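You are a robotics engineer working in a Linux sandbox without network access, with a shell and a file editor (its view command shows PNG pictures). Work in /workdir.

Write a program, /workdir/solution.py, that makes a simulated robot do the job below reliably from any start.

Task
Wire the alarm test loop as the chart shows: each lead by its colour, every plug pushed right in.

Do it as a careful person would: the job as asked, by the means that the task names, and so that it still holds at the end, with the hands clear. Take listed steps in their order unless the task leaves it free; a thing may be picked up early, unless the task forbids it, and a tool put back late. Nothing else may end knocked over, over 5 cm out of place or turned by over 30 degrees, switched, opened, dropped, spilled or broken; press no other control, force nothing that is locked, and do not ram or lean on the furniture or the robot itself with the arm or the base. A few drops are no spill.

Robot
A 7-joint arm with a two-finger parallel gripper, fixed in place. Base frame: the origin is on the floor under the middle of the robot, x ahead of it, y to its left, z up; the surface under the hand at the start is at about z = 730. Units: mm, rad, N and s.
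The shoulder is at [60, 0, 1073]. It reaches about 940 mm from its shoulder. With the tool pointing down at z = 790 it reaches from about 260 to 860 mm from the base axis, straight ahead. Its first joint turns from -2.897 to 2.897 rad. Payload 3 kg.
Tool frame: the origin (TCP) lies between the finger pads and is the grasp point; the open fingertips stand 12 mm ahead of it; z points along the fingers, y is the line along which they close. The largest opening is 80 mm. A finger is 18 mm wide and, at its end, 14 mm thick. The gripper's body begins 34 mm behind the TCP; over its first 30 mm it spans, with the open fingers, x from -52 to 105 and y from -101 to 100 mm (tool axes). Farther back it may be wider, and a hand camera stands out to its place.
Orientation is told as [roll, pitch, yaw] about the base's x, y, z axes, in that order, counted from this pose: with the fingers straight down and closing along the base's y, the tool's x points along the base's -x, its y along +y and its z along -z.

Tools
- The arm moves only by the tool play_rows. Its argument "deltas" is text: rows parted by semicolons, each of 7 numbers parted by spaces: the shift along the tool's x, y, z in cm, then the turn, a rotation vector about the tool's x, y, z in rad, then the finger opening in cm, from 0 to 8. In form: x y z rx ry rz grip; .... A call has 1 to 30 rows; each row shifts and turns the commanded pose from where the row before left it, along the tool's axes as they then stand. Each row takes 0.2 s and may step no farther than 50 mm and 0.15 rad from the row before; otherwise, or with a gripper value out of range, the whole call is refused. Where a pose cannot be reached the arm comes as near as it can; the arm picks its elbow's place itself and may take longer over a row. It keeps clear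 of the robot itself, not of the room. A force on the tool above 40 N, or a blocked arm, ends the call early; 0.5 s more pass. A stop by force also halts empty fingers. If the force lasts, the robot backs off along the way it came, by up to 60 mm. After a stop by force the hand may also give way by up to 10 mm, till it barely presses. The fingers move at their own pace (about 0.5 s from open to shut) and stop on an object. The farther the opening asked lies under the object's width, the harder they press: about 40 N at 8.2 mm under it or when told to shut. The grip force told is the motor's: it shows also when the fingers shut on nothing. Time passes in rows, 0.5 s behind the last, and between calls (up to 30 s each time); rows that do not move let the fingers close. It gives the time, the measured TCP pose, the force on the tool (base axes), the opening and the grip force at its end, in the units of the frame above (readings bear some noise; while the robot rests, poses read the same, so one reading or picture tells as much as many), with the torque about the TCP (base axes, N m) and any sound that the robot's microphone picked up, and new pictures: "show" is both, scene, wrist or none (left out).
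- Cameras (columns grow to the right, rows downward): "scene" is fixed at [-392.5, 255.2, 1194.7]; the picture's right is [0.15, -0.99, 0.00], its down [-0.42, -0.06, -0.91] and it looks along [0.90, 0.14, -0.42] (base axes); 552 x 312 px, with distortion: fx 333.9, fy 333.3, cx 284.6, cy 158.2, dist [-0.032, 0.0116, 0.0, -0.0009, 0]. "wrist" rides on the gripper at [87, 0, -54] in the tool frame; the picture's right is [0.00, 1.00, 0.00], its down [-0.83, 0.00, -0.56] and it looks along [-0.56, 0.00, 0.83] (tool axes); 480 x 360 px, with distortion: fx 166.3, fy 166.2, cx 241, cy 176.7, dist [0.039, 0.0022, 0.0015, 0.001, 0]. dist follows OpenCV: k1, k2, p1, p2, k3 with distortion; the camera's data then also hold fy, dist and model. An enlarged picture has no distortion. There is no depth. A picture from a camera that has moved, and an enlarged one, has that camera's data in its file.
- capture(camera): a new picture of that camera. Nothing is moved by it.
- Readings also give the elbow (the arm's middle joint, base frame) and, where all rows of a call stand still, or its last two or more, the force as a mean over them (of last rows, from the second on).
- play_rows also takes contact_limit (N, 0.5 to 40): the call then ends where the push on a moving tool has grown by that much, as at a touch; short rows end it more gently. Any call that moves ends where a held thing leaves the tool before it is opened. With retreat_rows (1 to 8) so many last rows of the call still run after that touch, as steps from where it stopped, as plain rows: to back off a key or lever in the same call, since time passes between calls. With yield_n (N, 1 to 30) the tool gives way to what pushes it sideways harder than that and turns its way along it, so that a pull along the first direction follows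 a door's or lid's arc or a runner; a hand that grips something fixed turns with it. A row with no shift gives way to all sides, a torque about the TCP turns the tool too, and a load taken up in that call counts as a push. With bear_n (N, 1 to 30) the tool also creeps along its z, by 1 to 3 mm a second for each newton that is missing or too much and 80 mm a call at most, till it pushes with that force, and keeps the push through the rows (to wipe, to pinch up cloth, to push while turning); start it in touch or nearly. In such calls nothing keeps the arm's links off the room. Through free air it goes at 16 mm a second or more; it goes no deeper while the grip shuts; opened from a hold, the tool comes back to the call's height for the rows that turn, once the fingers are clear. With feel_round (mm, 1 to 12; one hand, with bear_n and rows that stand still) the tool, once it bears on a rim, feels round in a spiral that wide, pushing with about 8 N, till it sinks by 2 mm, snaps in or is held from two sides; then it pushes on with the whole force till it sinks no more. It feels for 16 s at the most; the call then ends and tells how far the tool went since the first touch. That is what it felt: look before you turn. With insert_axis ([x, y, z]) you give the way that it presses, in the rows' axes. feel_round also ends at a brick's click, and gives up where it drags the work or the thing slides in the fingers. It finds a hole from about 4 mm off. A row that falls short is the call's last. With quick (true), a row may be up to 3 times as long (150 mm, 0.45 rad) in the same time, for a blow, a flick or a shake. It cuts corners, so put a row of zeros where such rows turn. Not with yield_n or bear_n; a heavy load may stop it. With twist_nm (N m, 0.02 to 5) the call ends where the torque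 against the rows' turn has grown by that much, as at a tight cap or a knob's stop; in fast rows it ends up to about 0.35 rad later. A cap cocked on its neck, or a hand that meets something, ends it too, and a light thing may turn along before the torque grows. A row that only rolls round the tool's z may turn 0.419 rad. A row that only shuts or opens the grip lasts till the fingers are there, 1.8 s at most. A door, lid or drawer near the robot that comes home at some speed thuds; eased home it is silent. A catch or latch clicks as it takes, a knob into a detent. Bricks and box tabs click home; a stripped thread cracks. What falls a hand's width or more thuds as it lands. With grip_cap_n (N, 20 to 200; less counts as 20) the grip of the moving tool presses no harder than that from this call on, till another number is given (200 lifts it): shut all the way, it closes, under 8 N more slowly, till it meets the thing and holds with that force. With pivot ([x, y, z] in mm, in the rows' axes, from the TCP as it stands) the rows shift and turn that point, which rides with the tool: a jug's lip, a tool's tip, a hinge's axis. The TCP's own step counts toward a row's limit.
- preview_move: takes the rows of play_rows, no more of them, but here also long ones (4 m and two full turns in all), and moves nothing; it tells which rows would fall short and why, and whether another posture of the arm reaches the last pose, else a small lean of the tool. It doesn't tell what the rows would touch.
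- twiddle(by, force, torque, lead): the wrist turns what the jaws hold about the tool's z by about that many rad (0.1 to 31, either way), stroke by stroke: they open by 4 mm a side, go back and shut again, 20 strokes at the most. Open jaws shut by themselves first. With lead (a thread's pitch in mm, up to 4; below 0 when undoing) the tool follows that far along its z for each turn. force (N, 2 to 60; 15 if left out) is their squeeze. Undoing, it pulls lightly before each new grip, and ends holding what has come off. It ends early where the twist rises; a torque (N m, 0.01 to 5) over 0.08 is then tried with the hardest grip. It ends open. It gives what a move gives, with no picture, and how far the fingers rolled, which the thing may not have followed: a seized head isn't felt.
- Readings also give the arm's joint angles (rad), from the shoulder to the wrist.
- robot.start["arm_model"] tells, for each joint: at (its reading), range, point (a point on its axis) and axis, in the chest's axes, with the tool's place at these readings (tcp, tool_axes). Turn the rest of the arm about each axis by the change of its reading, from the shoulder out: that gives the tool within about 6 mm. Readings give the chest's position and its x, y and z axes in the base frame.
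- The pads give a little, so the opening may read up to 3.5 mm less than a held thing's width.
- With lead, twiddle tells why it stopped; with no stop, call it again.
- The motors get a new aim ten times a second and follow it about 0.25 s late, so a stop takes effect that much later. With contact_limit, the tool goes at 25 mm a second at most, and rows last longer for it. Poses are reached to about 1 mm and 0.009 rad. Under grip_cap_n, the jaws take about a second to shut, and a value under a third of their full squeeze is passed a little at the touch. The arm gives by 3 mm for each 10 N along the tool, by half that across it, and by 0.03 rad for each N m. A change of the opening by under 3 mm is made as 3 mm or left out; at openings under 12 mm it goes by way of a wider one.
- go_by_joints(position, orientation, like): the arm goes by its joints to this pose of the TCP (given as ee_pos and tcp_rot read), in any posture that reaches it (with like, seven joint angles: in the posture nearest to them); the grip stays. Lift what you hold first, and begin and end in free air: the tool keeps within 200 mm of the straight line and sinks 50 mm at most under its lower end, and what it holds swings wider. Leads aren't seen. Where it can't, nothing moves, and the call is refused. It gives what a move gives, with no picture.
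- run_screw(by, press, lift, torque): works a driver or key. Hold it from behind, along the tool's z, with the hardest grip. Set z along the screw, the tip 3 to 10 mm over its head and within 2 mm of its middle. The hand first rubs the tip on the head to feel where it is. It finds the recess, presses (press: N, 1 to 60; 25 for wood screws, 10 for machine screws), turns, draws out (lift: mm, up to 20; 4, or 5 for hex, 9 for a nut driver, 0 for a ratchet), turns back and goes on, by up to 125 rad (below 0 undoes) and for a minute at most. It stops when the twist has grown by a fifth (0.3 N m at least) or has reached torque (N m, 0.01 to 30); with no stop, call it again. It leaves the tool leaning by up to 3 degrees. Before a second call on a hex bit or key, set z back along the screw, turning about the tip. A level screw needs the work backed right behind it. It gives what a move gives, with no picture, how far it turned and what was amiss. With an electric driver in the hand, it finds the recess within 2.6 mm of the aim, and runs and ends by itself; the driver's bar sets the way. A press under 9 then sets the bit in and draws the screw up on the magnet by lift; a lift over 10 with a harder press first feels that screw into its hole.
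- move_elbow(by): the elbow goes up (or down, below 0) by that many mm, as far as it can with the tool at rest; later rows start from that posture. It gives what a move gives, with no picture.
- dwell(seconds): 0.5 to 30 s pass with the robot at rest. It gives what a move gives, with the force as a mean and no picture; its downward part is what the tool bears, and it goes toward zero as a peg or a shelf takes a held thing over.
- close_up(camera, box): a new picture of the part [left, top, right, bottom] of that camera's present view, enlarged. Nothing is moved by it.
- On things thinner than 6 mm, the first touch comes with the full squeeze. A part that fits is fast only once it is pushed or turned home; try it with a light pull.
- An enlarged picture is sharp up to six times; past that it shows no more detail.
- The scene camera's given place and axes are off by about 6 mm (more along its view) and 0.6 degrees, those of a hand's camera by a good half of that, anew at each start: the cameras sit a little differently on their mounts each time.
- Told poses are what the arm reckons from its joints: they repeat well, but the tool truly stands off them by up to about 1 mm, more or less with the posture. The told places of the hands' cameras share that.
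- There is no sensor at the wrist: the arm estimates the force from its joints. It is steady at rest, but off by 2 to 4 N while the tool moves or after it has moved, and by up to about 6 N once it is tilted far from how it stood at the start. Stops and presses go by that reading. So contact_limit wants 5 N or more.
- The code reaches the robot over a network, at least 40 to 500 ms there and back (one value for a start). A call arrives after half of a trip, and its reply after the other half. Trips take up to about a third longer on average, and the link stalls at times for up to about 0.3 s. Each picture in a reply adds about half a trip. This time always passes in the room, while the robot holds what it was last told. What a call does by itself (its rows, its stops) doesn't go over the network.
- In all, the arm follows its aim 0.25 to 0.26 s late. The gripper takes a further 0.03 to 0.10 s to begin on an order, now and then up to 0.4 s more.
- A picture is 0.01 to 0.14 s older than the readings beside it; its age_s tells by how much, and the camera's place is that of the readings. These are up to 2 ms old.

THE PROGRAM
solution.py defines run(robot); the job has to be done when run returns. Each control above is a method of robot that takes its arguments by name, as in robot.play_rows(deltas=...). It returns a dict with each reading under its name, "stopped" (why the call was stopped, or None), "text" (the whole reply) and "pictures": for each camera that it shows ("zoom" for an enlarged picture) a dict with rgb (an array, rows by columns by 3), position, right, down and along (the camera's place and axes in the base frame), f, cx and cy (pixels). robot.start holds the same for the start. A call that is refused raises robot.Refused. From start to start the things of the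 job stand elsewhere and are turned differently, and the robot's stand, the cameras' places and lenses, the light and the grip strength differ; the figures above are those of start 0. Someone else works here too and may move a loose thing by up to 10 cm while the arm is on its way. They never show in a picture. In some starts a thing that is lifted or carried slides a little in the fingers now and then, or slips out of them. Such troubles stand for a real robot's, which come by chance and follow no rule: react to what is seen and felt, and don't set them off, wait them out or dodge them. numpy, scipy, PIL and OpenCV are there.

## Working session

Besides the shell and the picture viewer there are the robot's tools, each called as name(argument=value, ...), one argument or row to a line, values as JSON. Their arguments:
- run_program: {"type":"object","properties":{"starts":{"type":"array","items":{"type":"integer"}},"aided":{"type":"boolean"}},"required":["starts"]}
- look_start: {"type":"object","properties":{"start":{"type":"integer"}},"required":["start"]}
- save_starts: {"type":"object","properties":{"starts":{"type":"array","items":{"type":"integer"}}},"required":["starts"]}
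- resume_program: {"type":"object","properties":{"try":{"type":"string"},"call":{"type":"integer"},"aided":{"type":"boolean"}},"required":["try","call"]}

Start 0 reads:
time: 0.0
ee_pos: [148.4, 357.5, 1056.9]
tcp_rot: [0.002, -0.004, 0.002]
wrist_force: [0.0, 0.0, 0.0]
wrist_torque: [0.0, 0.0, 0.0]
finger_gap: 80.0
grasp_force: 0.0
joint angles: [1.307, -0.545, 0.021, 2.644, 0.009, 1.042, 1.319]
elbow: [34.0, -90.0, 1385.8]
chest position: [-0.0, 0.1, 1073.0]
chest axes: [[1.0, 0.0, 0.0], [0.0, 1.0, 0.0], [0.0, 0.0, 1.0]]
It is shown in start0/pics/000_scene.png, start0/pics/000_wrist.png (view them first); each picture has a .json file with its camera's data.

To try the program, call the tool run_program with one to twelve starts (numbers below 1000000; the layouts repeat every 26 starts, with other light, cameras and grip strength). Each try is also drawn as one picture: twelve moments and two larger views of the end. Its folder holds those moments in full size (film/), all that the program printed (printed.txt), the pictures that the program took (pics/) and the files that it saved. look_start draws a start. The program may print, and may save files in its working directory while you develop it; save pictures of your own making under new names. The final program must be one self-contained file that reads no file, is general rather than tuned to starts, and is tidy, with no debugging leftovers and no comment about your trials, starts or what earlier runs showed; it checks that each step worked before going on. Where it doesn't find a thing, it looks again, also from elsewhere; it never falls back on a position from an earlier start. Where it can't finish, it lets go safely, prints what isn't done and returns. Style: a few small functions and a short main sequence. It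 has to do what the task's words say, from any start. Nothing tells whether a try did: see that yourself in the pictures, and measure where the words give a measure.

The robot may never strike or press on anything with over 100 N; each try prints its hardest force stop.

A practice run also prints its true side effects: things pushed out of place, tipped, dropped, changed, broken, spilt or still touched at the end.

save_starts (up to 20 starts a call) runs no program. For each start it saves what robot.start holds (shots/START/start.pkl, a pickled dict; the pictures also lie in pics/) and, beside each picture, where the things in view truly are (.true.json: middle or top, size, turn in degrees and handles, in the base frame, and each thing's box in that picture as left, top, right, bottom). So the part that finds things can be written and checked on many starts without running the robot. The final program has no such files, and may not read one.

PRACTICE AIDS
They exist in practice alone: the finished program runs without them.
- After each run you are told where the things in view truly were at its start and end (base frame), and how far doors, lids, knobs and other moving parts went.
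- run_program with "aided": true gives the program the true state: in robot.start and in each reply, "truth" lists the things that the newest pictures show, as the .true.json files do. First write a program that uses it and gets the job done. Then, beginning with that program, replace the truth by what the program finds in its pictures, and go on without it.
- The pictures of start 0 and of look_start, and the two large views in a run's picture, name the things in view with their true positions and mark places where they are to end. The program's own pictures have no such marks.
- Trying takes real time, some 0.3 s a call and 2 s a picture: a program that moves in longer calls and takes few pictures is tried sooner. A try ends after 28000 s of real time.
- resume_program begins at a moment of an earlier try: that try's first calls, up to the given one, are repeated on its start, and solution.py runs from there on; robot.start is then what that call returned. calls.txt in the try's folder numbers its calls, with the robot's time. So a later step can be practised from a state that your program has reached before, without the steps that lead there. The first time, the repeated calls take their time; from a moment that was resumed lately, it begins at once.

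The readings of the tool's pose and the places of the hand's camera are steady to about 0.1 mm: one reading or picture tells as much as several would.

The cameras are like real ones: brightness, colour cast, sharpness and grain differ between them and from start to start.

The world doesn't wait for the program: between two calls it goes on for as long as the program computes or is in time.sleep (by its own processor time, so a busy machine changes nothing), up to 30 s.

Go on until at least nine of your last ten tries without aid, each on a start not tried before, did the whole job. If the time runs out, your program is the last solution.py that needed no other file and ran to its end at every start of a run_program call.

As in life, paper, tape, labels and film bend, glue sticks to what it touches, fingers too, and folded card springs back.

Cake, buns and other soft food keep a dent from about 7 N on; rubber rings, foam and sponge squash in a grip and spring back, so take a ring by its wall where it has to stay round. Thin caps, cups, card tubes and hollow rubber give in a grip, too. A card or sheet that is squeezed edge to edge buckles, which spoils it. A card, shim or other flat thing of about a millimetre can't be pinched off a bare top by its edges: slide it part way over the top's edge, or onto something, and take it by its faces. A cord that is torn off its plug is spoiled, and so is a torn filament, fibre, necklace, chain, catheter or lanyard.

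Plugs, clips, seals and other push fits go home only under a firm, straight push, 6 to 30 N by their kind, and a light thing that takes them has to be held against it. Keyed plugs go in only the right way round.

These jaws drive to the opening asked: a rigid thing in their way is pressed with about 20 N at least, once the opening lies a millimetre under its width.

```bash
cd /workdir; ls -laR . | head -50; cat start0/pics/*.json; nproc; python3 -c "import cv2, scipy, numpy; print(cv2.__version__, scipy.__version__, numpy.__version__)"
```

```text
.:
total 16
drwxr-xr-x  4 agent agent 4096 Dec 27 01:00 .
drwxr-xr-x 22 root  root  4096 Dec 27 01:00 ..
drwxr-xr-x  2 agent agent 4096 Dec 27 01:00 pics
drwxr-xr-x  3 agent agent 4096 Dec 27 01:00 start0

./pics:
total 8
drwxr-xr-x 2 agent agent 4096 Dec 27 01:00 .
drwxr-xr-x 4 agent agent 4096 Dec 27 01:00 ..

./start0:
total 12
drwxr-xr-x 3 agent agent 4096 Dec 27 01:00 .
drwxr-xr-x 4 agent agent 4096 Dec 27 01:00 ..
drwxr-xr-x 2 agent agent 4096 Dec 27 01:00 pics

./start0/pics:
total 600
drwxr-xr-x 2 agent agent   4096 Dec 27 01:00 .
drwxr-xr-x 3 agent agent   4096 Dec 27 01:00 ..
-rw-r--r-- 1 agent agent    272 Jan  1  1970 000_scene.json
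-rw-r--r-- 1 agent agent 286637 Jan  1  1970 000_scene.png
-rw-r--r-- 1 agent agent    267 Jan  1  1970 000_wrist.json
-rw-r--r-- 1 agent agent 307374 Jan  1  1970 000_wrist.png
{"position": [-392.5, 255.2, 1194.7], "right": [0.1502, -0.9887, 0.0], "down": [-0.4167, -0.0633, -0.9068], "along": [0.8966, 0.1362, -0.4215], "f": 333.9, "cx": 284.6, "cy": 158.2, "fy": 333.3, "dist": [-0.032, 0.0116, 0.0, -0.0009, 0], "model": "radial", "age_s": 0.042}{"position": [62.3, 356.8, 1109.5], "right": [-0.0009, 1.0, 0.0009], "down": [0.8243, 0.0003, 0.5662], "along": [0.5662, 0.0013, -0.8243], "f": 166.3, "cx": 241.0, "cy": 176.7, "fy": 166.2, "dist": [0.039, 0.0022, 0.0015, 0.001, 0], "model": "radial", "age_s": 0.044}2
4.12.0 1.16.1 2.3.5
```

View /workdir/start0/pics/000_scene.png

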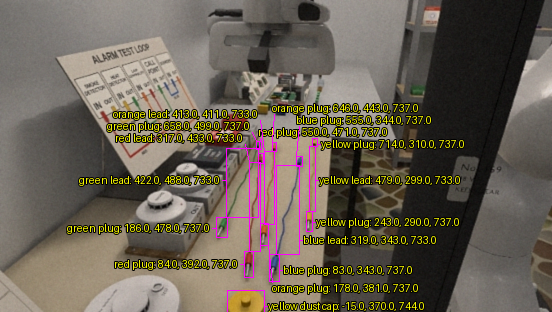

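View /workdir/start0/pics/000_wrist.png

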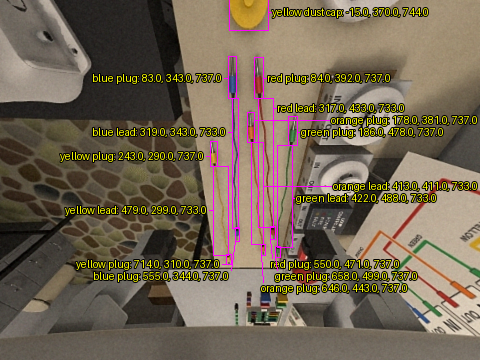

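save_starts(
  starts=[0,1,2,3,4,5,6,7,8,9,10,11,12,13,14,15,16,17,18,19],
)

```text
shots/0: start.pkl, pics/000_scene.true.json, pics/000_wrist.true.json
shots/1: start.pkl, pics/000_scene.true.json, pics/000_wrist.true.json
shots/2: start.pkl, pics/000_scene.true.json, pics/000_wrist.true.json
shots/3: start.pkl, pics/000_scene.true.json, pics/000_wrist.true.json
shots/4: start.pkl, pics/000_scene.true.json, pics/000_wrist.true.json
shots/5: start.pkl, pics/000_scene.true.json, pics/000_wrist.true.json
shots/6: start.pkl, pics/000_scene.true.json, pics/000_wrist.true.json
shots/7: start.pkl, pics/000_scene.true.json, pics/000_wrist.true.json
shots/8: start.pkl, pics/000_scene.true.json, pics/000_wrist.true.json
shots/9: start.pkl, pics/000_scene.true.json, pics/000_wrist.true.json
shots/10: start.pkl, pics/000_scene.true.json, pics/000_wrist.true.json
shots/11: start.pkl, pics/000_scene.true.json, pics/000_wrist.true.json
shots/12: start.pkl, pics/000_scene.true.json, pics/000_wrist.true.json
shots/13: start.pkl, pics/000_scene.true.json, pics/000_wrist.true.json
shots/14: start.pkl, pics/000_scene.true.json, pics/000_wrist.true.json
shots/15: start.pkl, pics/000_scene.true.json, pics/000_wrist.true.json
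shots/16: start.pkl, pics/000_scene.true.json, pics/000_wrist.true.json
shots/17: start.pkl, pics/000_scene.true.json, pics/000_wrist.true.json
shots/18: start.pkl, pics/000_scene.true.json, pics/000_wrist.true.json
shots/19: start.pkl, pics/000_scene.true.json, pics/000_wrist.true.json
```

save_starts(
  starts=[20,21,22,23,24,25],
)

```text
shots/20: start.pkl, pics/000_scene.true.json, pics/000_wrist.true.json
shots/21: start.pkl, pics/000_scene.true.json, pics/000_wrist.true.json
shots/22: start.pkl, pics/000_scene.true.json, pics/000_wrist.true.json
shots/23: start.pkl, pics/000_scene.true.json, pics/000_wrist.true.json
shots/24: start.pkl, pics/000_scene.true.json, pics/000_wrist.true.json
shots/25: start.pkl, pics/000_scene.true.json, pics/000_wrist.true.json
```

```bash
cd /workdir; ls shots/0 shots/0/pics; cat shots/0/pics/000_scene.true.json; echo; cat shots/0/pics/000_wrist.true.json; python3 -c "
import pickle
d=pickle.load(open('shots/0/start.pkl','rb'))
for k,v in d.items():
    if k!='pictures': print(k,':',v)
for k,v in d['pictures'].items():
    print(k,{a:(b if a!='rgb' else b.shape) for a,b in v.items()})
"
```

```text
shots/0:
pics
start.pkl

shots/0/pics:
000_scene.json
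000_scene.png
000_scene.true.json
000_wrist.json
000_wrist.png
000_wrist.true.json
{"time_s": 0.0, "things": [{"name": "red lead", "centre": [317.0, 433.0, 733.0], "corners": [[116.0, 397.0, 737.0], [518.0, 466.0, 737.0], [518.0, 466.0, 737.0], [116.0, 397.0, 737.0]], "top_z": 737.0, "box": [249, 162, 260, 251]}, {"name": "red plug", "centre": [84.0, 392.0, 737.0], "size": [14.0, 14.0, 68.0], "yaw": 100.0, "tilt": 90, "foot_top_z": [729.0, 745.0], "box": [244, 251, 253, 277]}, {"name": "red plug", "centre": [550.0, 471.0, 737.0], "size": [14.0, 14.0, 68.0], "yaw": 100.0, "tilt": 90, "foot_top_z": [729.0, 745.0], "box": [258, 153, 263, 163]}, {"name": "yellow lead", "centre": [479.0, 299.0, 733.0], "corners": [[275.0, 291.0, 737.0], [682.0, 309.0, 737.0], [682.0, 309.0, 737.0], [275.0, 291.0, 737.0]], "top_z": 737.0, "box": [309, 146, 315, 211]}, {"name": "yellow plug", "centre": [243.0, 290.0, 737.0], "size": [14.0, 14.0, 68.0], "yaw": 92.0, "tilt": 90, "foot_top_z": [729.0, 745.0], "box": [306, 211, 312, 231]}, {"name": "yellow plug", "centre": [714.0, 310.0, 737.0], "size": [14.0, 14.0, 68.0], "yaw": 92.0, "tilt": 90, "foot_top_z": [729.0, 745.0], "box": [312, 138, 317, 146]}, {"name": "green lead", "centre": [422.0, 488.0, 733.0], "corners": [[218.0, 479.0, 737.0], [626.0, 498.0, 737.0], [626.0, 498.0, 737.0], [218.0, 479.0, 737.0]], "top_z": 737.0, "box": [226, 148, 258, 217]}, {"name": "green plug", "centre": [186.0, 478.0, 737.0], "size": [14.0, 14.0, 68.0], "yaw": 93.0, "tilt": 90, "foot_top_z": [729.0, 745.0], "box": [216, 217, 227, 237]}, {"name": "green plug", "centre": [658.0, 499.0, 737.0], "size": [14.0, 14.0, 68.0], "yaw": 93.0, "tilt": 90, "foot_top_z": [729.0, 745.0], "box": [256, 141, 261, 149]}, {"name": "blue lead", "centre": [319.0, 343.0, 733.0], "corners":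 [[115.0, 343.0, 737.0], [523.0, 344.0, 737.0], [523.0, 344.0, 737.0], [115.0, 343.0, 737.0]], "top_z": 737.0, "box": [276, 165, 299, 254]}, {"name": "blue plug", "centre": [83.0, 343.0, 737.0], "size": [14.0, 14.0, 68.0], "yaw": 90.0, "tilt": 90, "foot_top_z": [729.0, 745.0], "box": [269, 254, 279, 281]}, {"name": "blue plug", "centre": [555.0, 344.0, 737.0], "size": [14.0, 14.0, 68.0], "yaw": 90.0, "tilt": 90, "foot_top_z": [729.0, 745.0], "box": [296, 156, 302, 166]}, {"name": "orange lead", "centre": [413.0, 411.0, 733.0], "corners": [[210.0, 385.0, 737.0], [615.0, 439.0, 737.0], [615.0, 439.0, 737.0], [210.0, 385.0, 737.0]], "top_z": 737.0, "box": [264, 151, 274, 224]}, {"name": "orange plug", "centre": [178.0, 381.0, 737.0], "size": [14.0, 14.0, 68.0], "yaw": 98.0, "tilt": 90, "foot_top_z": [729.0, 745.0], "box": [260, 223, 268, 245]}, {"name": "orange plug", "centre": [646.0, 443.0, 737.0], "size": [14.0, 14.0, 68.0], "yaw": 98.0, "tilt": 90, "foot_top_z": [729.0, 745.0], "box": [272, 142, 276, 151]}, {"name": "yellow dust cap", "centre": [-15.0, 370.0, 744.0], "size": [59.0, 59.0, 28.0], "yaw": 0.0, "tilt": 0, "foot_top_z": [730.0, 758.0], "box": [227, 290, 264, 322]}]}
{"time_s": 0.0, "things": [{"name": "red lead", "centre": [317.0, 433.0, 733.0], "corners": [[116.0, 397.0, 737.0], [518.0, 466.0, 737.0], [518.0, 466.0, 737.0], [116.0, 397.0, 737.0]], "top_z": 737.0, "box": [258, 98, 273, 227]}, {"name": "red plug", "centre": [84.0, 392.0, 737.0], "size": [14.0, 14.0, 68.0], "yaw": 100.0, "tilt": 90, "foot_top_z": [729.0, 745.0], "box": [254, 57, 263, 98]}, {"name": "red plug", "centre": [550.0, 471.0, 737.0], "size": [14.0, 14.0, 68.0], "yaw": 100.0, "tilt": 90, "foot_top_z": [729.0, 745.0], "box": [270, 226, 275, 239]}, {"name": "yellow lead", "centre": [479.0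, 299.0, 733.0], "corners": [[275.0, 291.0, 737.0], [682.0, 309.0, 737.0], [682.0, 309.0, 737.0], [275.0, 291.0, 737.0]], "top_z": 737.0, "box": [213, 166, 228, 255]}, {"name": "yellow plug", "centre": [243.0, 290.0, 737.0], "size": [14.0, 14.0, 68.0], "yaw": 92.0, "tilt": 90, "foot_top_z": [729.0, 745.0], "box": [210, 141, 217, 166]}, {"name": "yellow plug", "centre": [714.0, 310.0, 737.0], "size": [14.0, 14.0, 68.0], "yaw": 92.0, "tilt": 90, "foot_top_z": [729.0, 745.0], "box": [226, 254, 231, 264]}, {"name": "green lead", "centre": [422.0, 488.0, 733.0], "corners": [[218.0, 479.0, 737.0], [626.0, 498.0, 737.0], [626.0, 498.0, 737.0], [218.0, 479.0, 737.0]], "top_z": 737.0, "box": [277, 145, 292, 247]}, {"name": "green plug", "centre": [186.0, 478.0, 737.0], "size": [14.0, 14.0, 68.0], "yaw": 93.0, "tilt": 90, "foot_top_z": [729.0, 745.0], "box": [288, 116, 297, 145]}, {"name": "green plug", "centre": [658.0, 499.0, 737.0], "size": [14.0, 14.0, 68.0], "yaw": 93.0, "tilt": 90, "foot_top_z": [729.0, 745.0], "box": [275, 246, 280, 257]}, {"name": "blue lead", "centre": [319.0, 343.0, 733.0], "corners": [[115.0, 343.0, 737.0], [523.0, 344.0, 737.0], [523.0, 344.0, 737.0], [115.0, 343.0, 737.0]], "top_z": 737.0, "box": [232, 98, 238, 228]}, {"name": "blue plug", "centre": [83.0, 343.0, 737.0], "size": [14.0, 14.0, 68.0], "yaw": 90.0, "tilt": 90, "foot_top_z": [729.0, 745.0], "box": [228, 56, 236, 98]}, {"name": "blue plug", "centre": [555.0, 344.0, 737.0], "size": [14.0, 14.0, 68.0], "yaw": 90.0, "tilt": 90, "foot_top_z": [729.0, 745.0], "box": [235, 227, 239, 241]}, {"name": "orange lead", "centre": [413.0, 411.0, 733.0], "corners": [[210.0, 385.0, 737.0], [615.0, 439.0, 737.0], [615.0, 439.0, 737.0], [210.0, 385.0, 737.0]], "top_z": 737.0, "box": [251, 142, 263, 244]}, {"name":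 "orange plug", "centre": [178.0, 381.0, 737.0], "size": [14.0, 14.0, 68.0], "yaw": 98.0, "tilt": 90, "foot_top_z": [729.0, 745.0], "box": [247, 112, 254, 142]}, {"name": "orange plug", "centre": [646.0, 443.0, 737.0], "size": [14.0, 14.0, 68.0], "yaw": 98.0, "tilt": 90, "foot_top_z": [729.0, 745.0], "box": [261, 244, 265, 255]}, {"name": "yellow dust cap", "centre": [-15.0, 370.0, 744.0], "size": [59.0, 59.0, 28.0], "yaw": 0.0, "tilt": 0, "foot_top_z": [730.0, 758.0], "box": [229, -7, 268, 30]}]}stopped : None
text : time: 0.0
ee_pos: [148.4, 357.5, 1056.9]
tcp_rot: [0.002, -0.004, 0.002]
wrist_force: [0.0, 0.0, 0.0]
wrist_torque: [0.0, 0.0, 0.0]
finger_gap: 80.0
grasp_force: 0.0
joint angles: [1.307, -0.545, 0.021, 2.644, 0.009, 1.042, 1.319]
elbow: [34.0, -90.0, 1385.8]
chest position: [-0.0, 0.1, 1073.0]
chest axes: [[1.0, 0.0, 0.0], [0.0, 1.0, 0.0], [0.0, 0.0, 1.0]]
time : 0.0
ee_pos : [148.4, 357.5, 1056.9]
tcp_rot : [0.002, -0.004, 0.002]
wrist_force : [0.0, 0.0, 0.0]
wrist_torque : [0.0, 0.0, 0.0]
finger_gap : 80.0
grasp_force : 0.0
joint angles : [1.307, -0.545, 0.021, 2.644, 0.009, 1.042, 1.319]
elbow : [34.0, -90.0, 1385.8]
chest position : [-0.0, 0.1, 1073.0]
chest axes : [[1.0, 0.0, 0.0], [0.0, 1.0, 0.0], [0.0, 0.0, 1.0]]
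arm_model : {'at': [1.30812, -0.54542, 0.02025, 2.64382, 0.00855, 1.04144, 1.31912], 'range': [[-2.86234, 2.86234], [-1.72788, 1.72788], [-2.86234, 2.86234], [0.10472, 3.03687], [-2.86234, 2.86234], [-0.57596, 3.12414], [-3.64774, 2.07694]], 'point': [[60.0, 0.0, 0.0], [60.0, 0.0, 0.0], [17.4, -158.3, 270.2], [34.1, -89.8, 313.0], [126.1, 272.0, 190.9], [126.1, 272.0, 190.9], [148.2, 357.4, 84.0]], 'axis': [[0.0, 0.0, 1.0], [-0.9657, 0.2597, 0.0], [-0.1347, -0.5009, 0.855], [-0.97, 0.243, -0.0105], [0.215, 0.8368, -0.5036], [-0.969, 0.2471, -0.0031], [0.0034, 0.0009, -1.0]], 'slides': [False, False, False, False, False, False, False], 'tcp': [148.5, 357.5, -16.0], 'tool_axes': [[-1.0, -0.0019, -0.0034], [-0.0019, 1.0, 0.0009], [0.0034, 0.0009, -1.0]]}
scene {'position': array([-392.5,  255.2, 1194.7]), 'right': array([ 0.1502, -0.9887,  0.    ]), 'down': array([-0.4167, -0.0633, -0.9068]), 'along': array([ 0.8966,  0.1362, -0.4215]), 'f': 333.9, 'cx': 284.6, 'cy': 158.2, 'fy': 333.3, 'dist': array([-0.032 ,  0.0116,  0.    , -0.0009,  0.    ]), 'model': 'radial', 'age_s': 0.042, 'rgb': (312, 552, 3)}
wrist {'position': array([  62.3,  356.8, 1109.5]), 'right': array([-9.e-04,  1.e+00,  9.e-04]), 'down': array([8.243e-01, 3.000e-04, 5.662e-01]), 'along': array([ 0.5662,  0.0013, -0.8243]), 'f': 166.3, 'cx': 241.0, 'cy': 176.7, 'fy': 166.2, 'dist': array([0.039 , 0.0022, 0.0015, 0.001 , 0.    ]), 'model': 'radial', 'age_s': 0.044, 'rgb': (360, 480, 3)}
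```

```bash
cd /workdir; mkdir -p dev; python3 -c "
import pickle, numpy as np, cv2
S=[];W=[]
for i in range(26):
    d=pickle.load(open(f'shots/{i}/start.pkl','rb'))
    print(i,d['ee_pos'],d['tcp_rot'],d['pictures']['scene']['position'],d['pictures']['scene']['along'], d['pictures']['scene']['rgb'].shape, d['pictures']['wrist']['rgb'].shape, d['pictures']['wrist']['f'],d.get('joint_angles'))
    s=d['pictures']['scene']['rgb'].copy(); w=d['pictures']['wrist']['rgb'].copy()
    cv2.putText(s,str(i),(5,20),0,0.7,(255,255,0),2);cv2.putText(w,str(i),(5,20),0,0.7,(255,255,0),2)
    S.append(s);W.append(w)
def mont(L,n):
    L=L+[np.zeros_like(L[0])]*((-len(L))%n)
    return np.vstack([np.hstack(L[i:i+n]) for i in range(0,len(L),n)])
cv2.imwrite('dev/sc0.png',mont(S[:12],3)[...,::-1])
cv2.imwrite('dev/sc1.png',mont(S[12:],3)[...,::-1])
cv2.imwrite('dev/w0.png',mont(W[:12],4)[...,::-1])
cv2.imwrite('dev/w1.png',mont(W[12:],4)[...,::-1])
"
```

```text
0 [148.4, 357.5, 1056.9] [0.002, -0.004, 0.002] [-392.5  255.2 1194.7] [ 0.8966  0.1362 -0.4215] (312, 552, 3) (360, 480, 3) 166.3 None
1 [165.8, 416.7, 1044.0] [0.0, 0.002, 0.0] [ 461.6  209.8 1765.5] [-0.0078  0.1694 -0.9855] (312, 552, 3) (360, 480, 3) 166.3 None
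2 [345.1, 438.8, 1068.3] [0.0, 0.0, 0.0] [-441.8  195.4 1213.3] [ 0.8581  0.3    -0.4167] (312, 552, 3) (360, 480, 3) 166.3 None
3 [456.0, 90.8, 1011.2] [0.0, 0.0, 0.0] [-366.9  153.2 1128.8] [ 0.8666  0.3936 -0.3067] (312, 552, 3) (360, 480, 3) 166.3 None
4 [394.8, 265.8, 1049.4] [0.0, 0.0, -0.002] [ 641.3  264.  1758.1] [-0.1857  0.1496 -0.9711] (312, 552, 3) (360, 480, 3) 166.3 None
5 [447.0, 54.8, 1011.7] [0.0, 0.0, 0.0] [-650.8   -8.6 1403.4] [ 0.8133  0.3958 -0.4264] (312, 552, 3) (360, 480, 3) 166.3 None
6 [266.4, 415.2, 1058.8] [0.0, -0.002, 0.0] [ 610.   196.2 1720.4] [-0.2307  0.2504 -0.9403] (312, 552, 3) (360, 480, 3) 166.3 None
7 [333.3, 410.2, 1107.6] [0.0, 0.0, -0.002] [-470.7  226.  1140.5] [ 0.9173  0.2197 -0.3321] (312, 552, 3) (360, 480, 3) 166.3 None
8 [407.0, 10.4, 1021.6] [0.0, 0.0, -0.002] [-408.2  260.  1112.4] [ 0.9402  0.1348 -0.3129] (312, 552, 3) (360, 480, 3) 166.3 None
9 [165.8, 353.3, 1110.7] [0.0, 0.0, 0.0] [-309.2  262.1 1254.8] [ 0.8644  0.13   -0.4857] (312, 552, 3) (360, 480, 3) 166.3 None
10 [366.9, 317.6, 1040.7] [0.0, 0.0, 0.0] [ 704.    68.2 2076. ] [-0.2082  0.2607 -0.9427] (312, 552, 3) (360, 480, 3) 166.3 None
11 [174.9, 485.0, 1027.2] [0.0, 0.0, 0.0] [-537.9 -278.2 1150.9] [ 0.7556  0.616  -0.2228] (312, 552, 3) (360, 480, 3) 166.3 None
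12 [445.1, 162.2, 1095.3] [0.002, 0.002, -0.003] [ 181.2  246.7 1764.9] [ 0.2274  0.2014 -0.9528] (312, 552, 3) (360, 480, 3) 166.3 None
13 [38.5, 466.2, 1093.1] [0.0, 0.0, -0.002] [ 269.   232.8 1792. ] [ 0.223   0.1815 -0.9578] (312, 552, 3) (360, 480, 3) 166.3 None
14 [428.6, 273.2, 1022.3] [0.0, 0.0, -0.002] [-1422.   -292.3  1647.2] [ 0.8609  0.3558 -0.3638] (312, 552, 3) (360, 480, 3) 166.3 None
15 [391.2, 202.9, 1050.4] [0.0, 0.0, 0.002] [ 557.3  243.4 1767.2] [-0.0814  0.1717 -0.9818] (312, 552, 3) (360, 480, 3) 166.3 None
16 [348.0, 354.3, 1058.3] [0.0, 0.0, 0.0] [-358.2  215.5 1261. ] [ 0.8426  0.2324 -0.4859] (312, 552, 3) (360, 480, 3) 166.3 None
17 [54.5, 531.2, 1010.7] [0.002, 0.0, 0.0] [ 333.7  261.3 1763.8] [ 0.0064  0.1178 -0.993 ] (312, 552, 3) (360, 480, 3) 166.3 None
18 [69.6, 406.8, 1110.8] [0.0, 0.0, 0.0] [ 356.   144.1 1758.2] [ 0.0517  0.26   -0.9642] (312, 552, 3) (360, 480, 3) 166.3 None
19 [296.2, 438.5, 1031.8] [0.0, 0.0, 0.0] [ 566.2  -57.4 2045.4] [-0.1212  0.3592 -0.9254] (312, 552, 3) (360, 480, 3) 166.3 None
20 [135.0, 406.4, 1110.6] [0.0, 0.0, 0.0] [-343.9  188.1 1205.9] [ 0.8388  0.3167 -0.4429] (312, 552, 3) (360, 480, 3) 166.3 None
21 [366.8, 317.6, 1032.5] [0.0, -0.002, 0.002] [-353.2  179.4 1121.7] [ 0.8859  0.3405 -0.3151] (312, 552, 3) (360, 480, 3) 166.3 None
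22 [464.0, 256.0, 1096.3] [0.0, 0.0, 0.0] [ 537.   249.6 1793.5] [-0.041  0.142 -0.989] (312, 552, 3) (360, 480, 3) 166.3 None
23 [0.0, 503.4, 1052.9] [0.002, 0.0, 0.0] [-732.1  -65.9 1111.3] [ 0.884   0.4286 -0.1866] (312, 552, 3) (360, 480, 3) 166.3 None
24 [376.5, 263.1, 1060.8] [0.0, 0.0, 0.0] [ 465.2  234.4 1801. ] [-0.0114  0.1409 -0.99  ] (312, 552, 3) (360, 480, 3) 166.3 None
25 [356.8, 328.8, 1040.5] [0.0, 0.0, -0.002] [ 735.3  238.9 1740.7] [-0.2819  0.1602 -0.946 ] (312, 552, 3) (360, 480, 3) 166.3 None
```

View /workdir/dev/sc0.png

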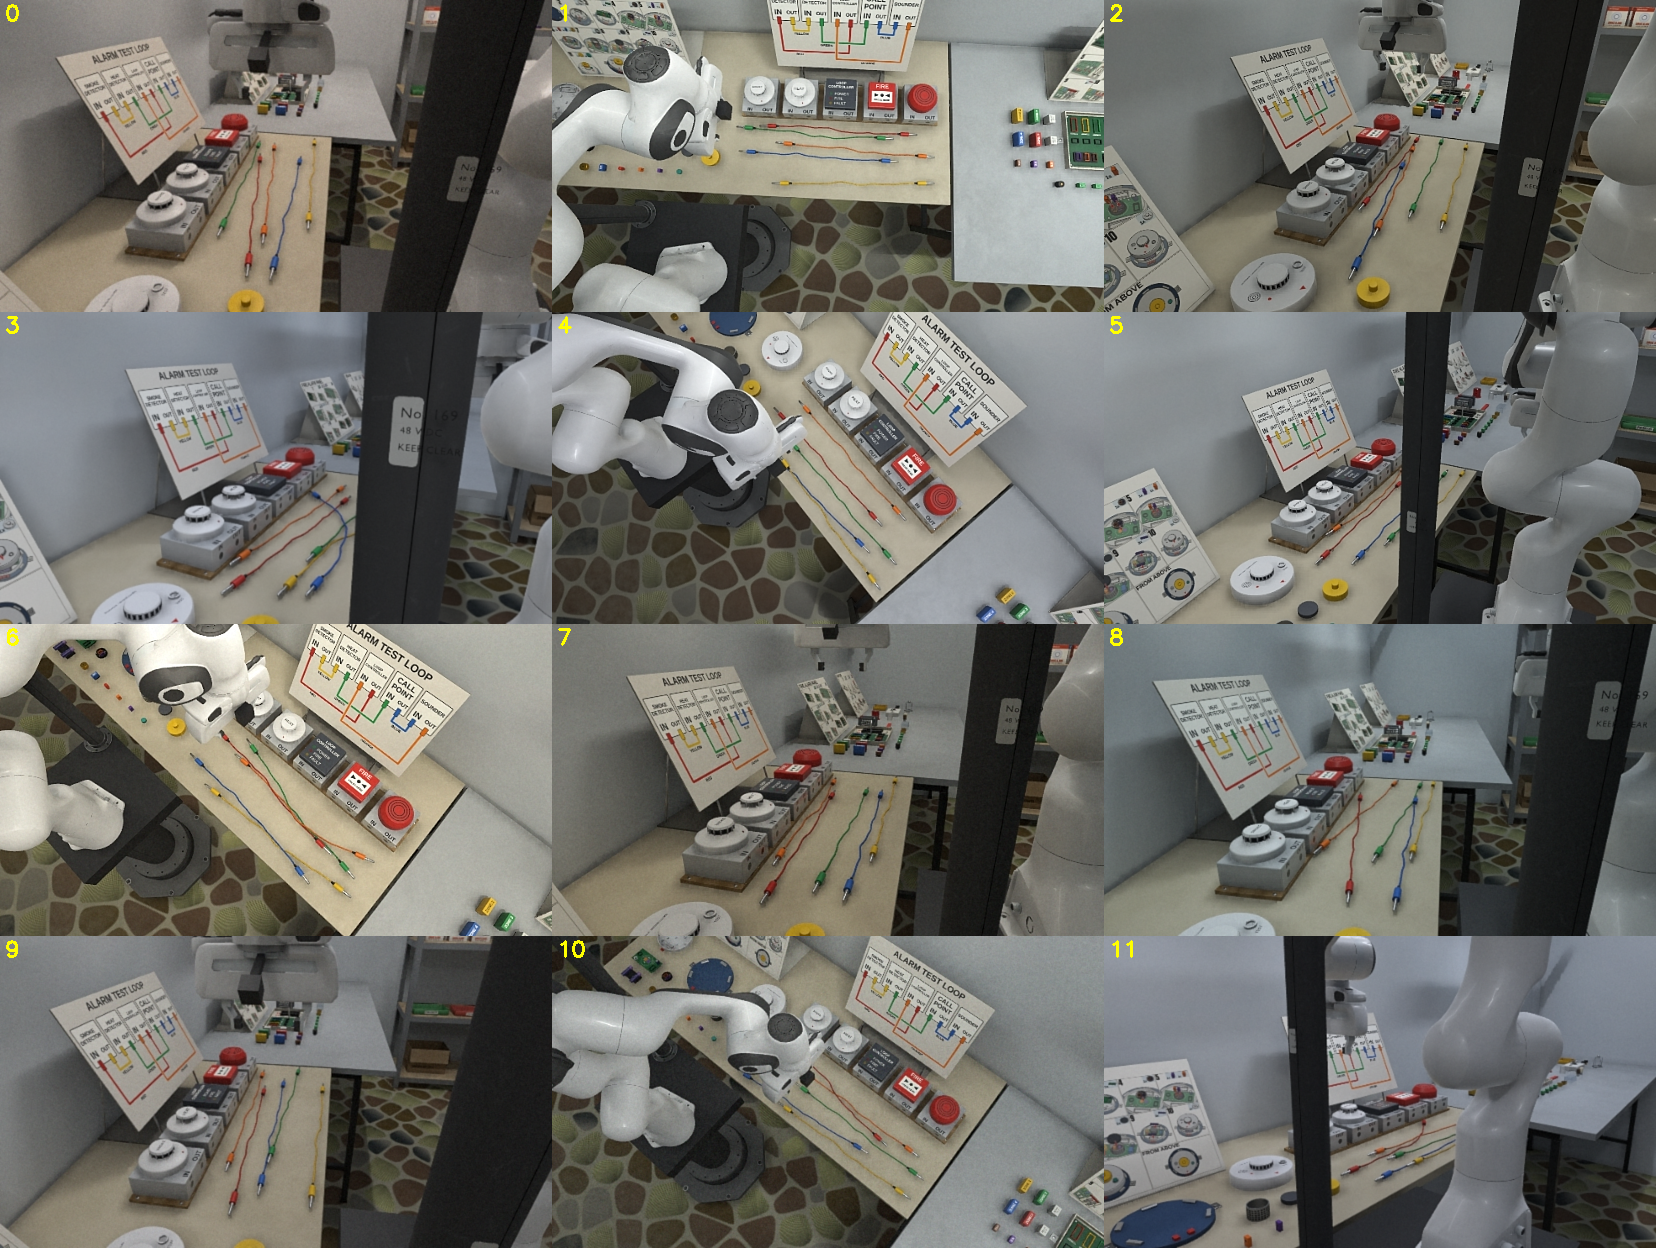

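View /workdir/dev/w0.png

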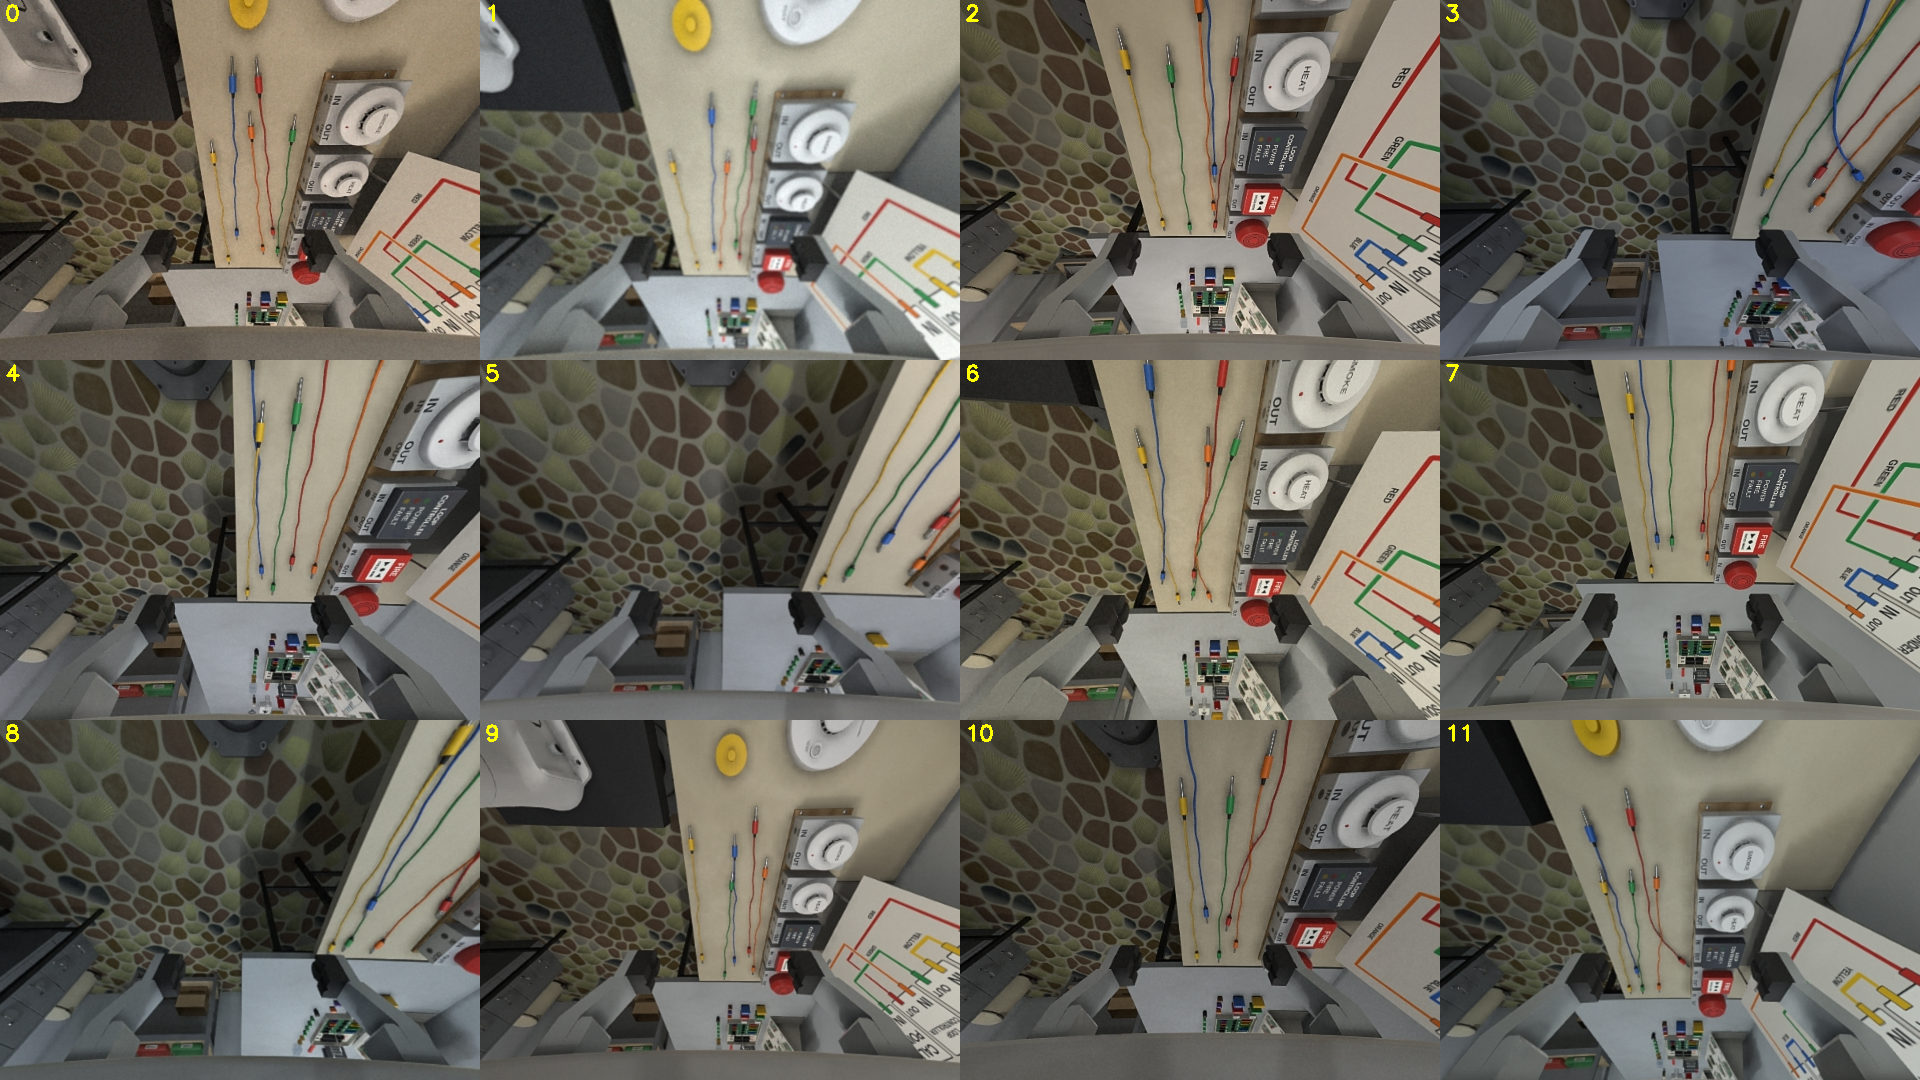

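View /workdir/dev/sc1.png

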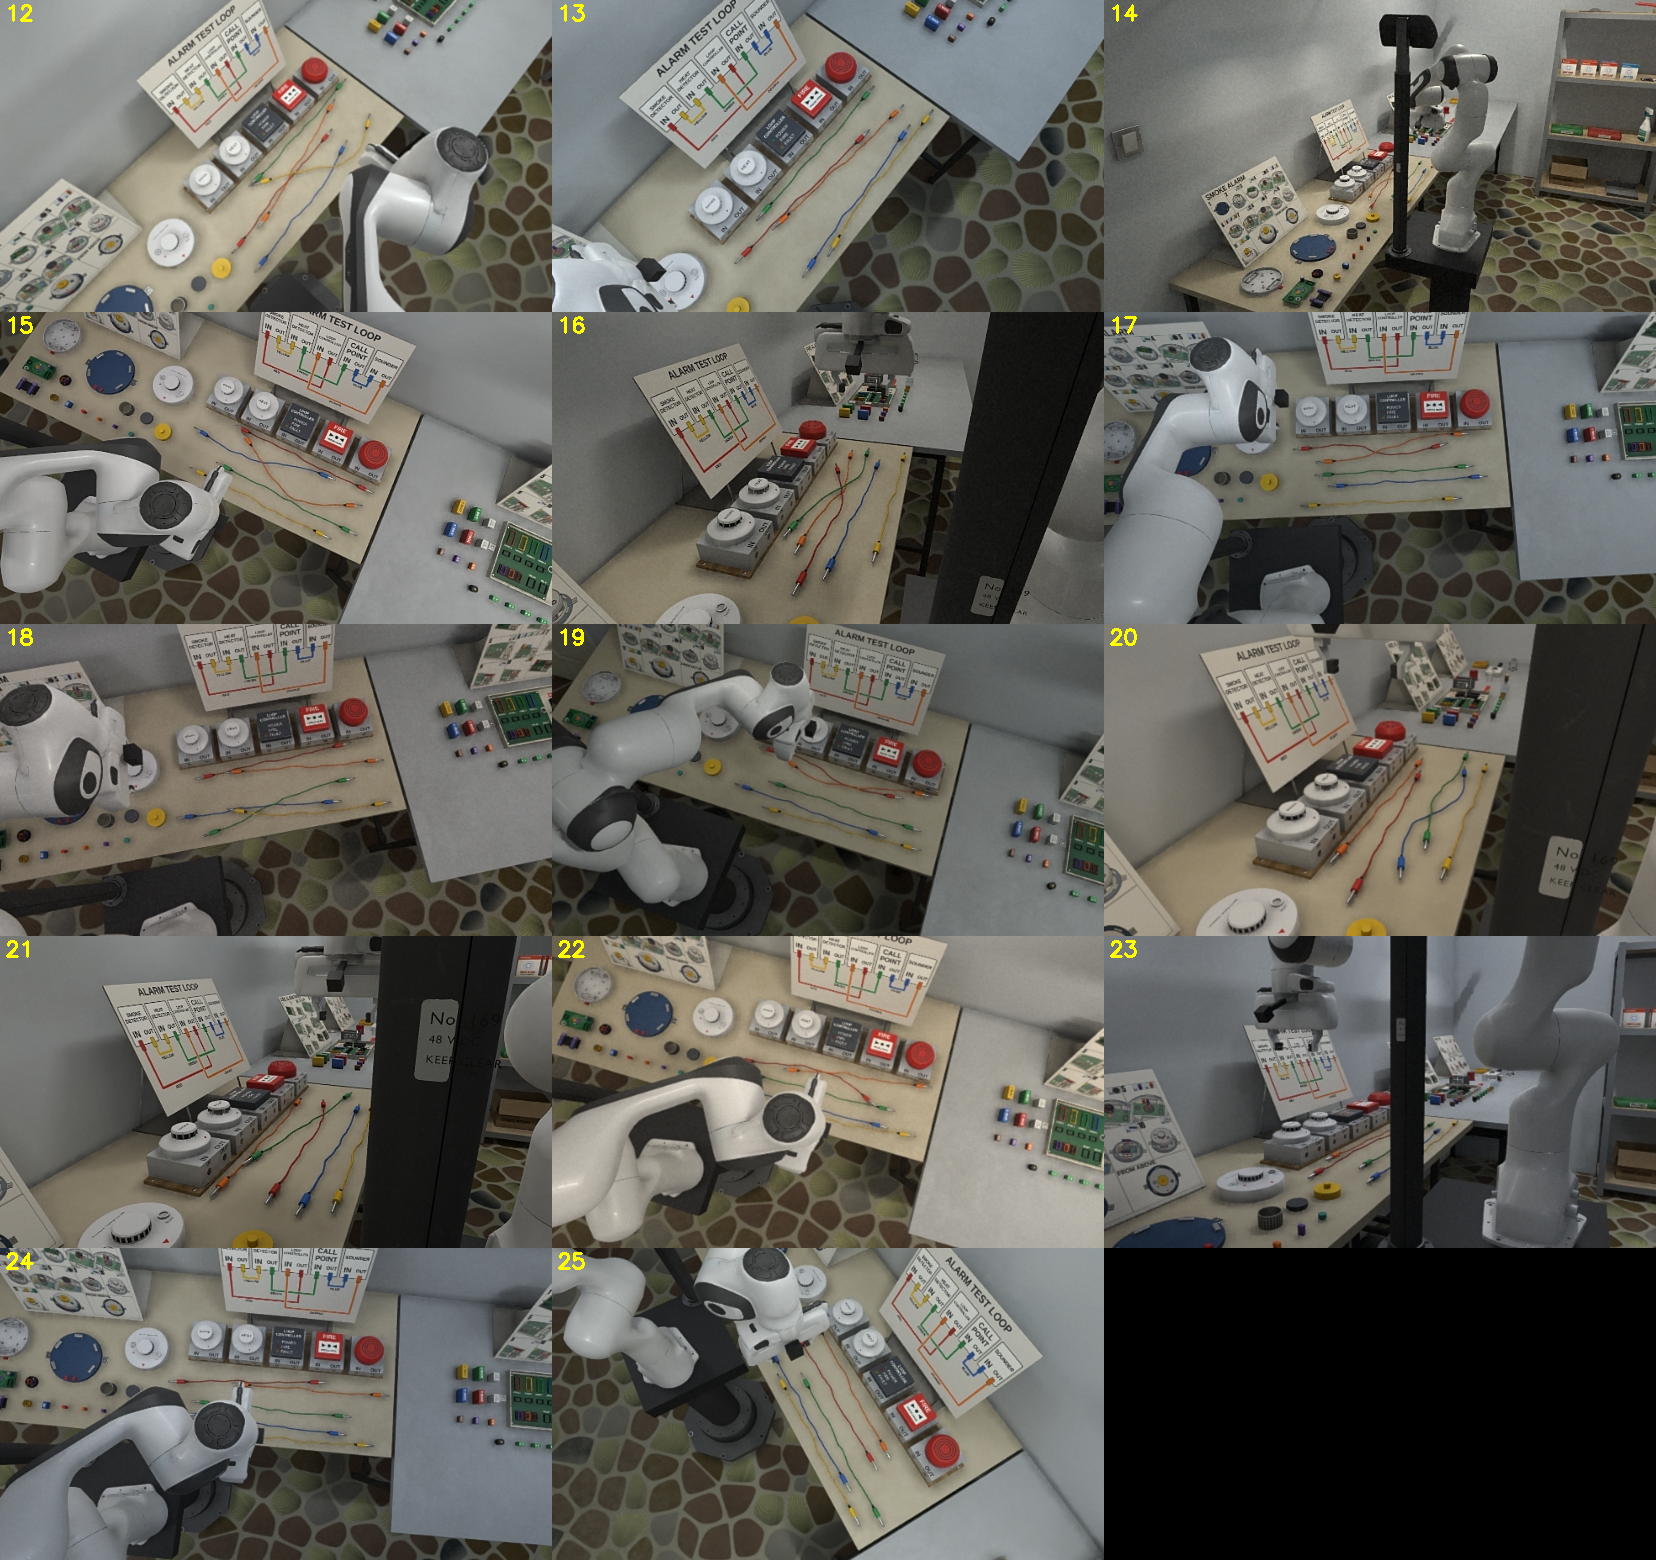

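```bash
cd /workdir; python3 -c "
import json, numpy as np
for i in range(26):
    seen={}
    for c in ('scene','wrist'):
        for t in json.load(open(f'shots/{i}/pics/000_{c}.true.json'))['things']:
            seen[(t['name'],tuple(t['centre']))]=t
    print(i,' | '.join(f\"{k[0][:3]} {int(k[1][0])},{int(k[1][1])},{int(k[1][2])} {int(t['yaw'])}\" for k,t in sorted(seen.items()) if 'plug' in k[0]))
    print('    ',[ (k[0]) for k in seen if 'plug' not in k[0] and 'lead' not in k[0]])
"
```

```text
0 blu 83,343,737 90 | blu 555,344,737 90 | gre 186,478,737 93 | gre 658,499,737 93 | ora 178,381,737 98 | ora 646,443,737 98 | red 84,392,737 100 | red 550,471,737 100 | yel 243,290,737 92 | yel 714,310,737 92
     ['yellow dust cap']
1 blu 159,395,737 89 | blu 631,387,737 89 | gre 143,478,737 88 | gre 614,464,737 88 | ora 281,429,737 87 | ora 753,408,737 87 | red 221,488,737 92 | red 693,481,737 91 | yel 280,294,737 93 | yel 752,318,737 93
     ['yellow dust cap']
2 blu 34,427,737 96 | blu 503,475,737 93 | gre 264,377,737 93 | gre 736,399,737 93 | ora 168,431,737 96 | ora 638,479,737 96 | red 253,500,737 88 | red 725,487,737 88 | yel 244,296,737 92 | yel 716,308,737 92
     []
3 blu 179,339,737 85 | blu 597,490,737 137 | gre 283,378,737 83 | gre 752,324,737 85 | ora 210,505,737 82 | ora 677,436,737 82 | red 125,469,737 82 | red 592,399,737 81 | yel 160,382,737 85 | yel 621,296,737 82
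     []
4 blu 213,278,737 96 | blu 683,326,737 96 | gre 290,358,737 91 | gre 762,368,737 91 | ora 207,469,737 91 | ora 679,481,737 91 | red 173,389,737 93 | red 645,411,737 93 | yel 315,299,737 87 | yel 787,284,737 88
     []
5 blu 119,434,737 90 | blu 591,434,737 90 | gre 229,397,737 90 | gre 701,397,737 90 | ora 198,559,737 80 | ora 668,548,737 93 | red 79,516,737 89 | red 551,513,737 90 | yel 263,351,737 89 | yel 735,340,737 89
     []
6 blu 120,336,737 87 | blu 589,295,737 80 | gre 214,485,737 76 | gre 674,389,737 81 | ora 224,431,737 91 | ora 688,447,737 106 | red 115,452,737 83 | red 583,395,737 86 | yel 228,300,737 95 | yel 698,337,737 94
     ['yellow dust cap']
7 blu 73,336,737 90 | blu 545,337,737 90 | gre 83,392,737 89 | gre 555,382,737 89 | ora 147,496,737 93 | ora 618,498,737 93 | red 33,470,737 91 | red 505,474,737 90 | yel 205,310,737 90 | yel 677,306,737 90
     []
8 blu 106,323,737 91 | blu 578,327,737 90 | gre 249,383,737 83 | gre 717,323,737 83 | ora 262,508,737 78 | ora 723,409,737 78 | red 113,408,737 101 | red 577,495,737 101 | yel 268,309,737 86 | yel 740,280,737 86
     []
9 blu 210,386,737 92 | blu 682,406,737 92 | gre 312,382,737 88 | gre 784,367,737 88 | ora 270,474,737 92 | ora 742,490,737 92 | red 151,432,737 94 | red 622,461,737 94 | yel 192,275,737 90 | yel 664,274,737 90
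     ['yellow dust cap']
10 blu 117,285,737 96 | blu 587,333,737 96 | gre 304,372,737 91 | gre 776,380,737 91 | ora 250,428,737 87 | ora 722,431,737 90 | red 620,397,737 85 | yel 306,283,737 92 | yel 777,303,737 92
     []
11 blu 167,313,737 92 | blu 638,331,737 92 | gre 284,371,737 85 | gre 755,334,737 85 | ora 274,430,737 86 | ora 745,398,737 87 | red 137,395,737 91 | red 587,492,737 124 | yel 284,307,737 87 | yel 755,285,737 87
     ['yellow dust cap']
12 blu 125,288,737 94 | blu 593,339,737 103 | gre 311,485,737 88 | gre 782,500,737 92 | ora 228,374,737 99 | ora 690,472,737 102 | red 119,379,737 94 | red 590,410,737 93 | yel 318,464,737 61 | yel 731,335,737 116
     []
13 blu 233,296,737 97 | blu 704,327,737 94 | gre 267,491,737 90 | gre 739,491,737 90 | ora 276,436,737 84 | ora 745,386,737 84 | red 145,455,737 85 | red 615,416,737 85 | yel 318,281,737 99 | yel 789,302,737 91
     ['alarm cover']
14 blu 629,321,737 93 | gre 264,367,737 92 | gre 736,381,737 92 | ora 667,473,737 117 | red 588,486,737 91 | yel 247,280,737 93 | yel 718,301,737 93
     []
15 blu 156,429,737 82 | blu 620,472,737 92 | gre 288,352,737 88 | gre 759,333,737 88 | ora 312,474,737 59 | ora 741,418,737 113 | red 283,500,737 88 | red 755,486,737 88 | yel 214,298,737 89 | yel 686,286,737 89
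     []
16 blu 141,372,737 87 | blu 613,350,737 87 | gre 241,496,737 83 | gre 691,398,737 93 | ora 194,456,737 90 | ora 660,449,737 95 | red 91,417,737 88 | red 552,467,737 113 | yel 216,287,737 88 | yel 688,274,737 88
     []
17 blu 163,347,737 91 | blu 635,357,737 91 | gre 121,387,737 91 | gre 593,394,737 91 | ora 125,432,737 91 | ora 587,506,737 88 | red 47,480,737 92 | red 511,469,737 103 | yel 71,286,737 90 | yel 543,288,737 90
     ['alarm cover']
18 blu 80,355,737 85 | blu 550,318,737 83 | gre 151,289,737 101 | gre 611,382,737 89 | ora 253,477,737 85 | ora 723,430,737 84 | red 156,478,737 93 | red 627,505,737 93 | yel 243,346,737 70 | yel 709,282,737 87
     ['yellow dust cap']
19 blu 113,339,737 88 | blu 585,325,737 88 | gre 217,384,737 89 | gre 689,379,737 89 | ora 231,473,737 70 | ora 692,505,737 95 | red 139,496,737 94 | red 603,466,737 96 | yel 231,294,737 93 | yel 703,316,737 93
     ['yellow dust cap']
20 blu 209,376,737 107 | blu 661,345,737 100 | gre 309,355,737 100 | gre 776,362,737 90 | ora 208,503,737 87 | ora 679,481,737 87 | red 123,430,737 93 | red 594,459,737 93 | yel 234,298,737 90 | yel 706,294,737 90
     ['yellow dust cap']
21 blu 162,335,737 89 | blu 633,325,737 89 | gre 278,485,737 76 | gre 736,374,737 77 | ora 159,496,737 91 | ora 631,502,737 91 | red 173,396,737 91 | red 642,427,737 106 | yel 188,283,737 91 | yel 660,288,737 91
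     ['yellow dust cap']
22 blu 661,328,737 91 | gre 669,391,737 92 | ora 308,432,737 100 | ora 774,505,737 98 | red 144,422,737 96 | red 603,404,739 65 | yel 291,278,737 96 | yel 761,325,737 96
     []
23 blu 100,366,737 90 | blu 572,368,737 90 | gre 177,429,737 89 | gre 649,418,737 89 | ora 194,540,737 88 | ora 665,523,737 88 | red 68,508,737 91 | red 533,469,737 69 | yel 229,333,737 91 | yel 700,344,737 91
     ['alarm cover']
24 blu 650,313,737 88 | gre 190,376,737 90 | gre 662,373,737 90 | ora 316,449,737 91 | ora 788,457,737 91 | red 102,439,737 95 | red 572,481,737 95 | yel 272,275,737 91 | yel 744,283,737 91
     []
25 blu 187,313,737 90 | blu 659,311,737 90 | gre 316,360,737 88 | gre 788,345,737 88 | ora 164,495,737 86 | ora 635,465,737 86 | red 171,416,737 90 | red 643,412,737 90 | yel 282,292,737 89 | yel 754,287,737 89
     []
```

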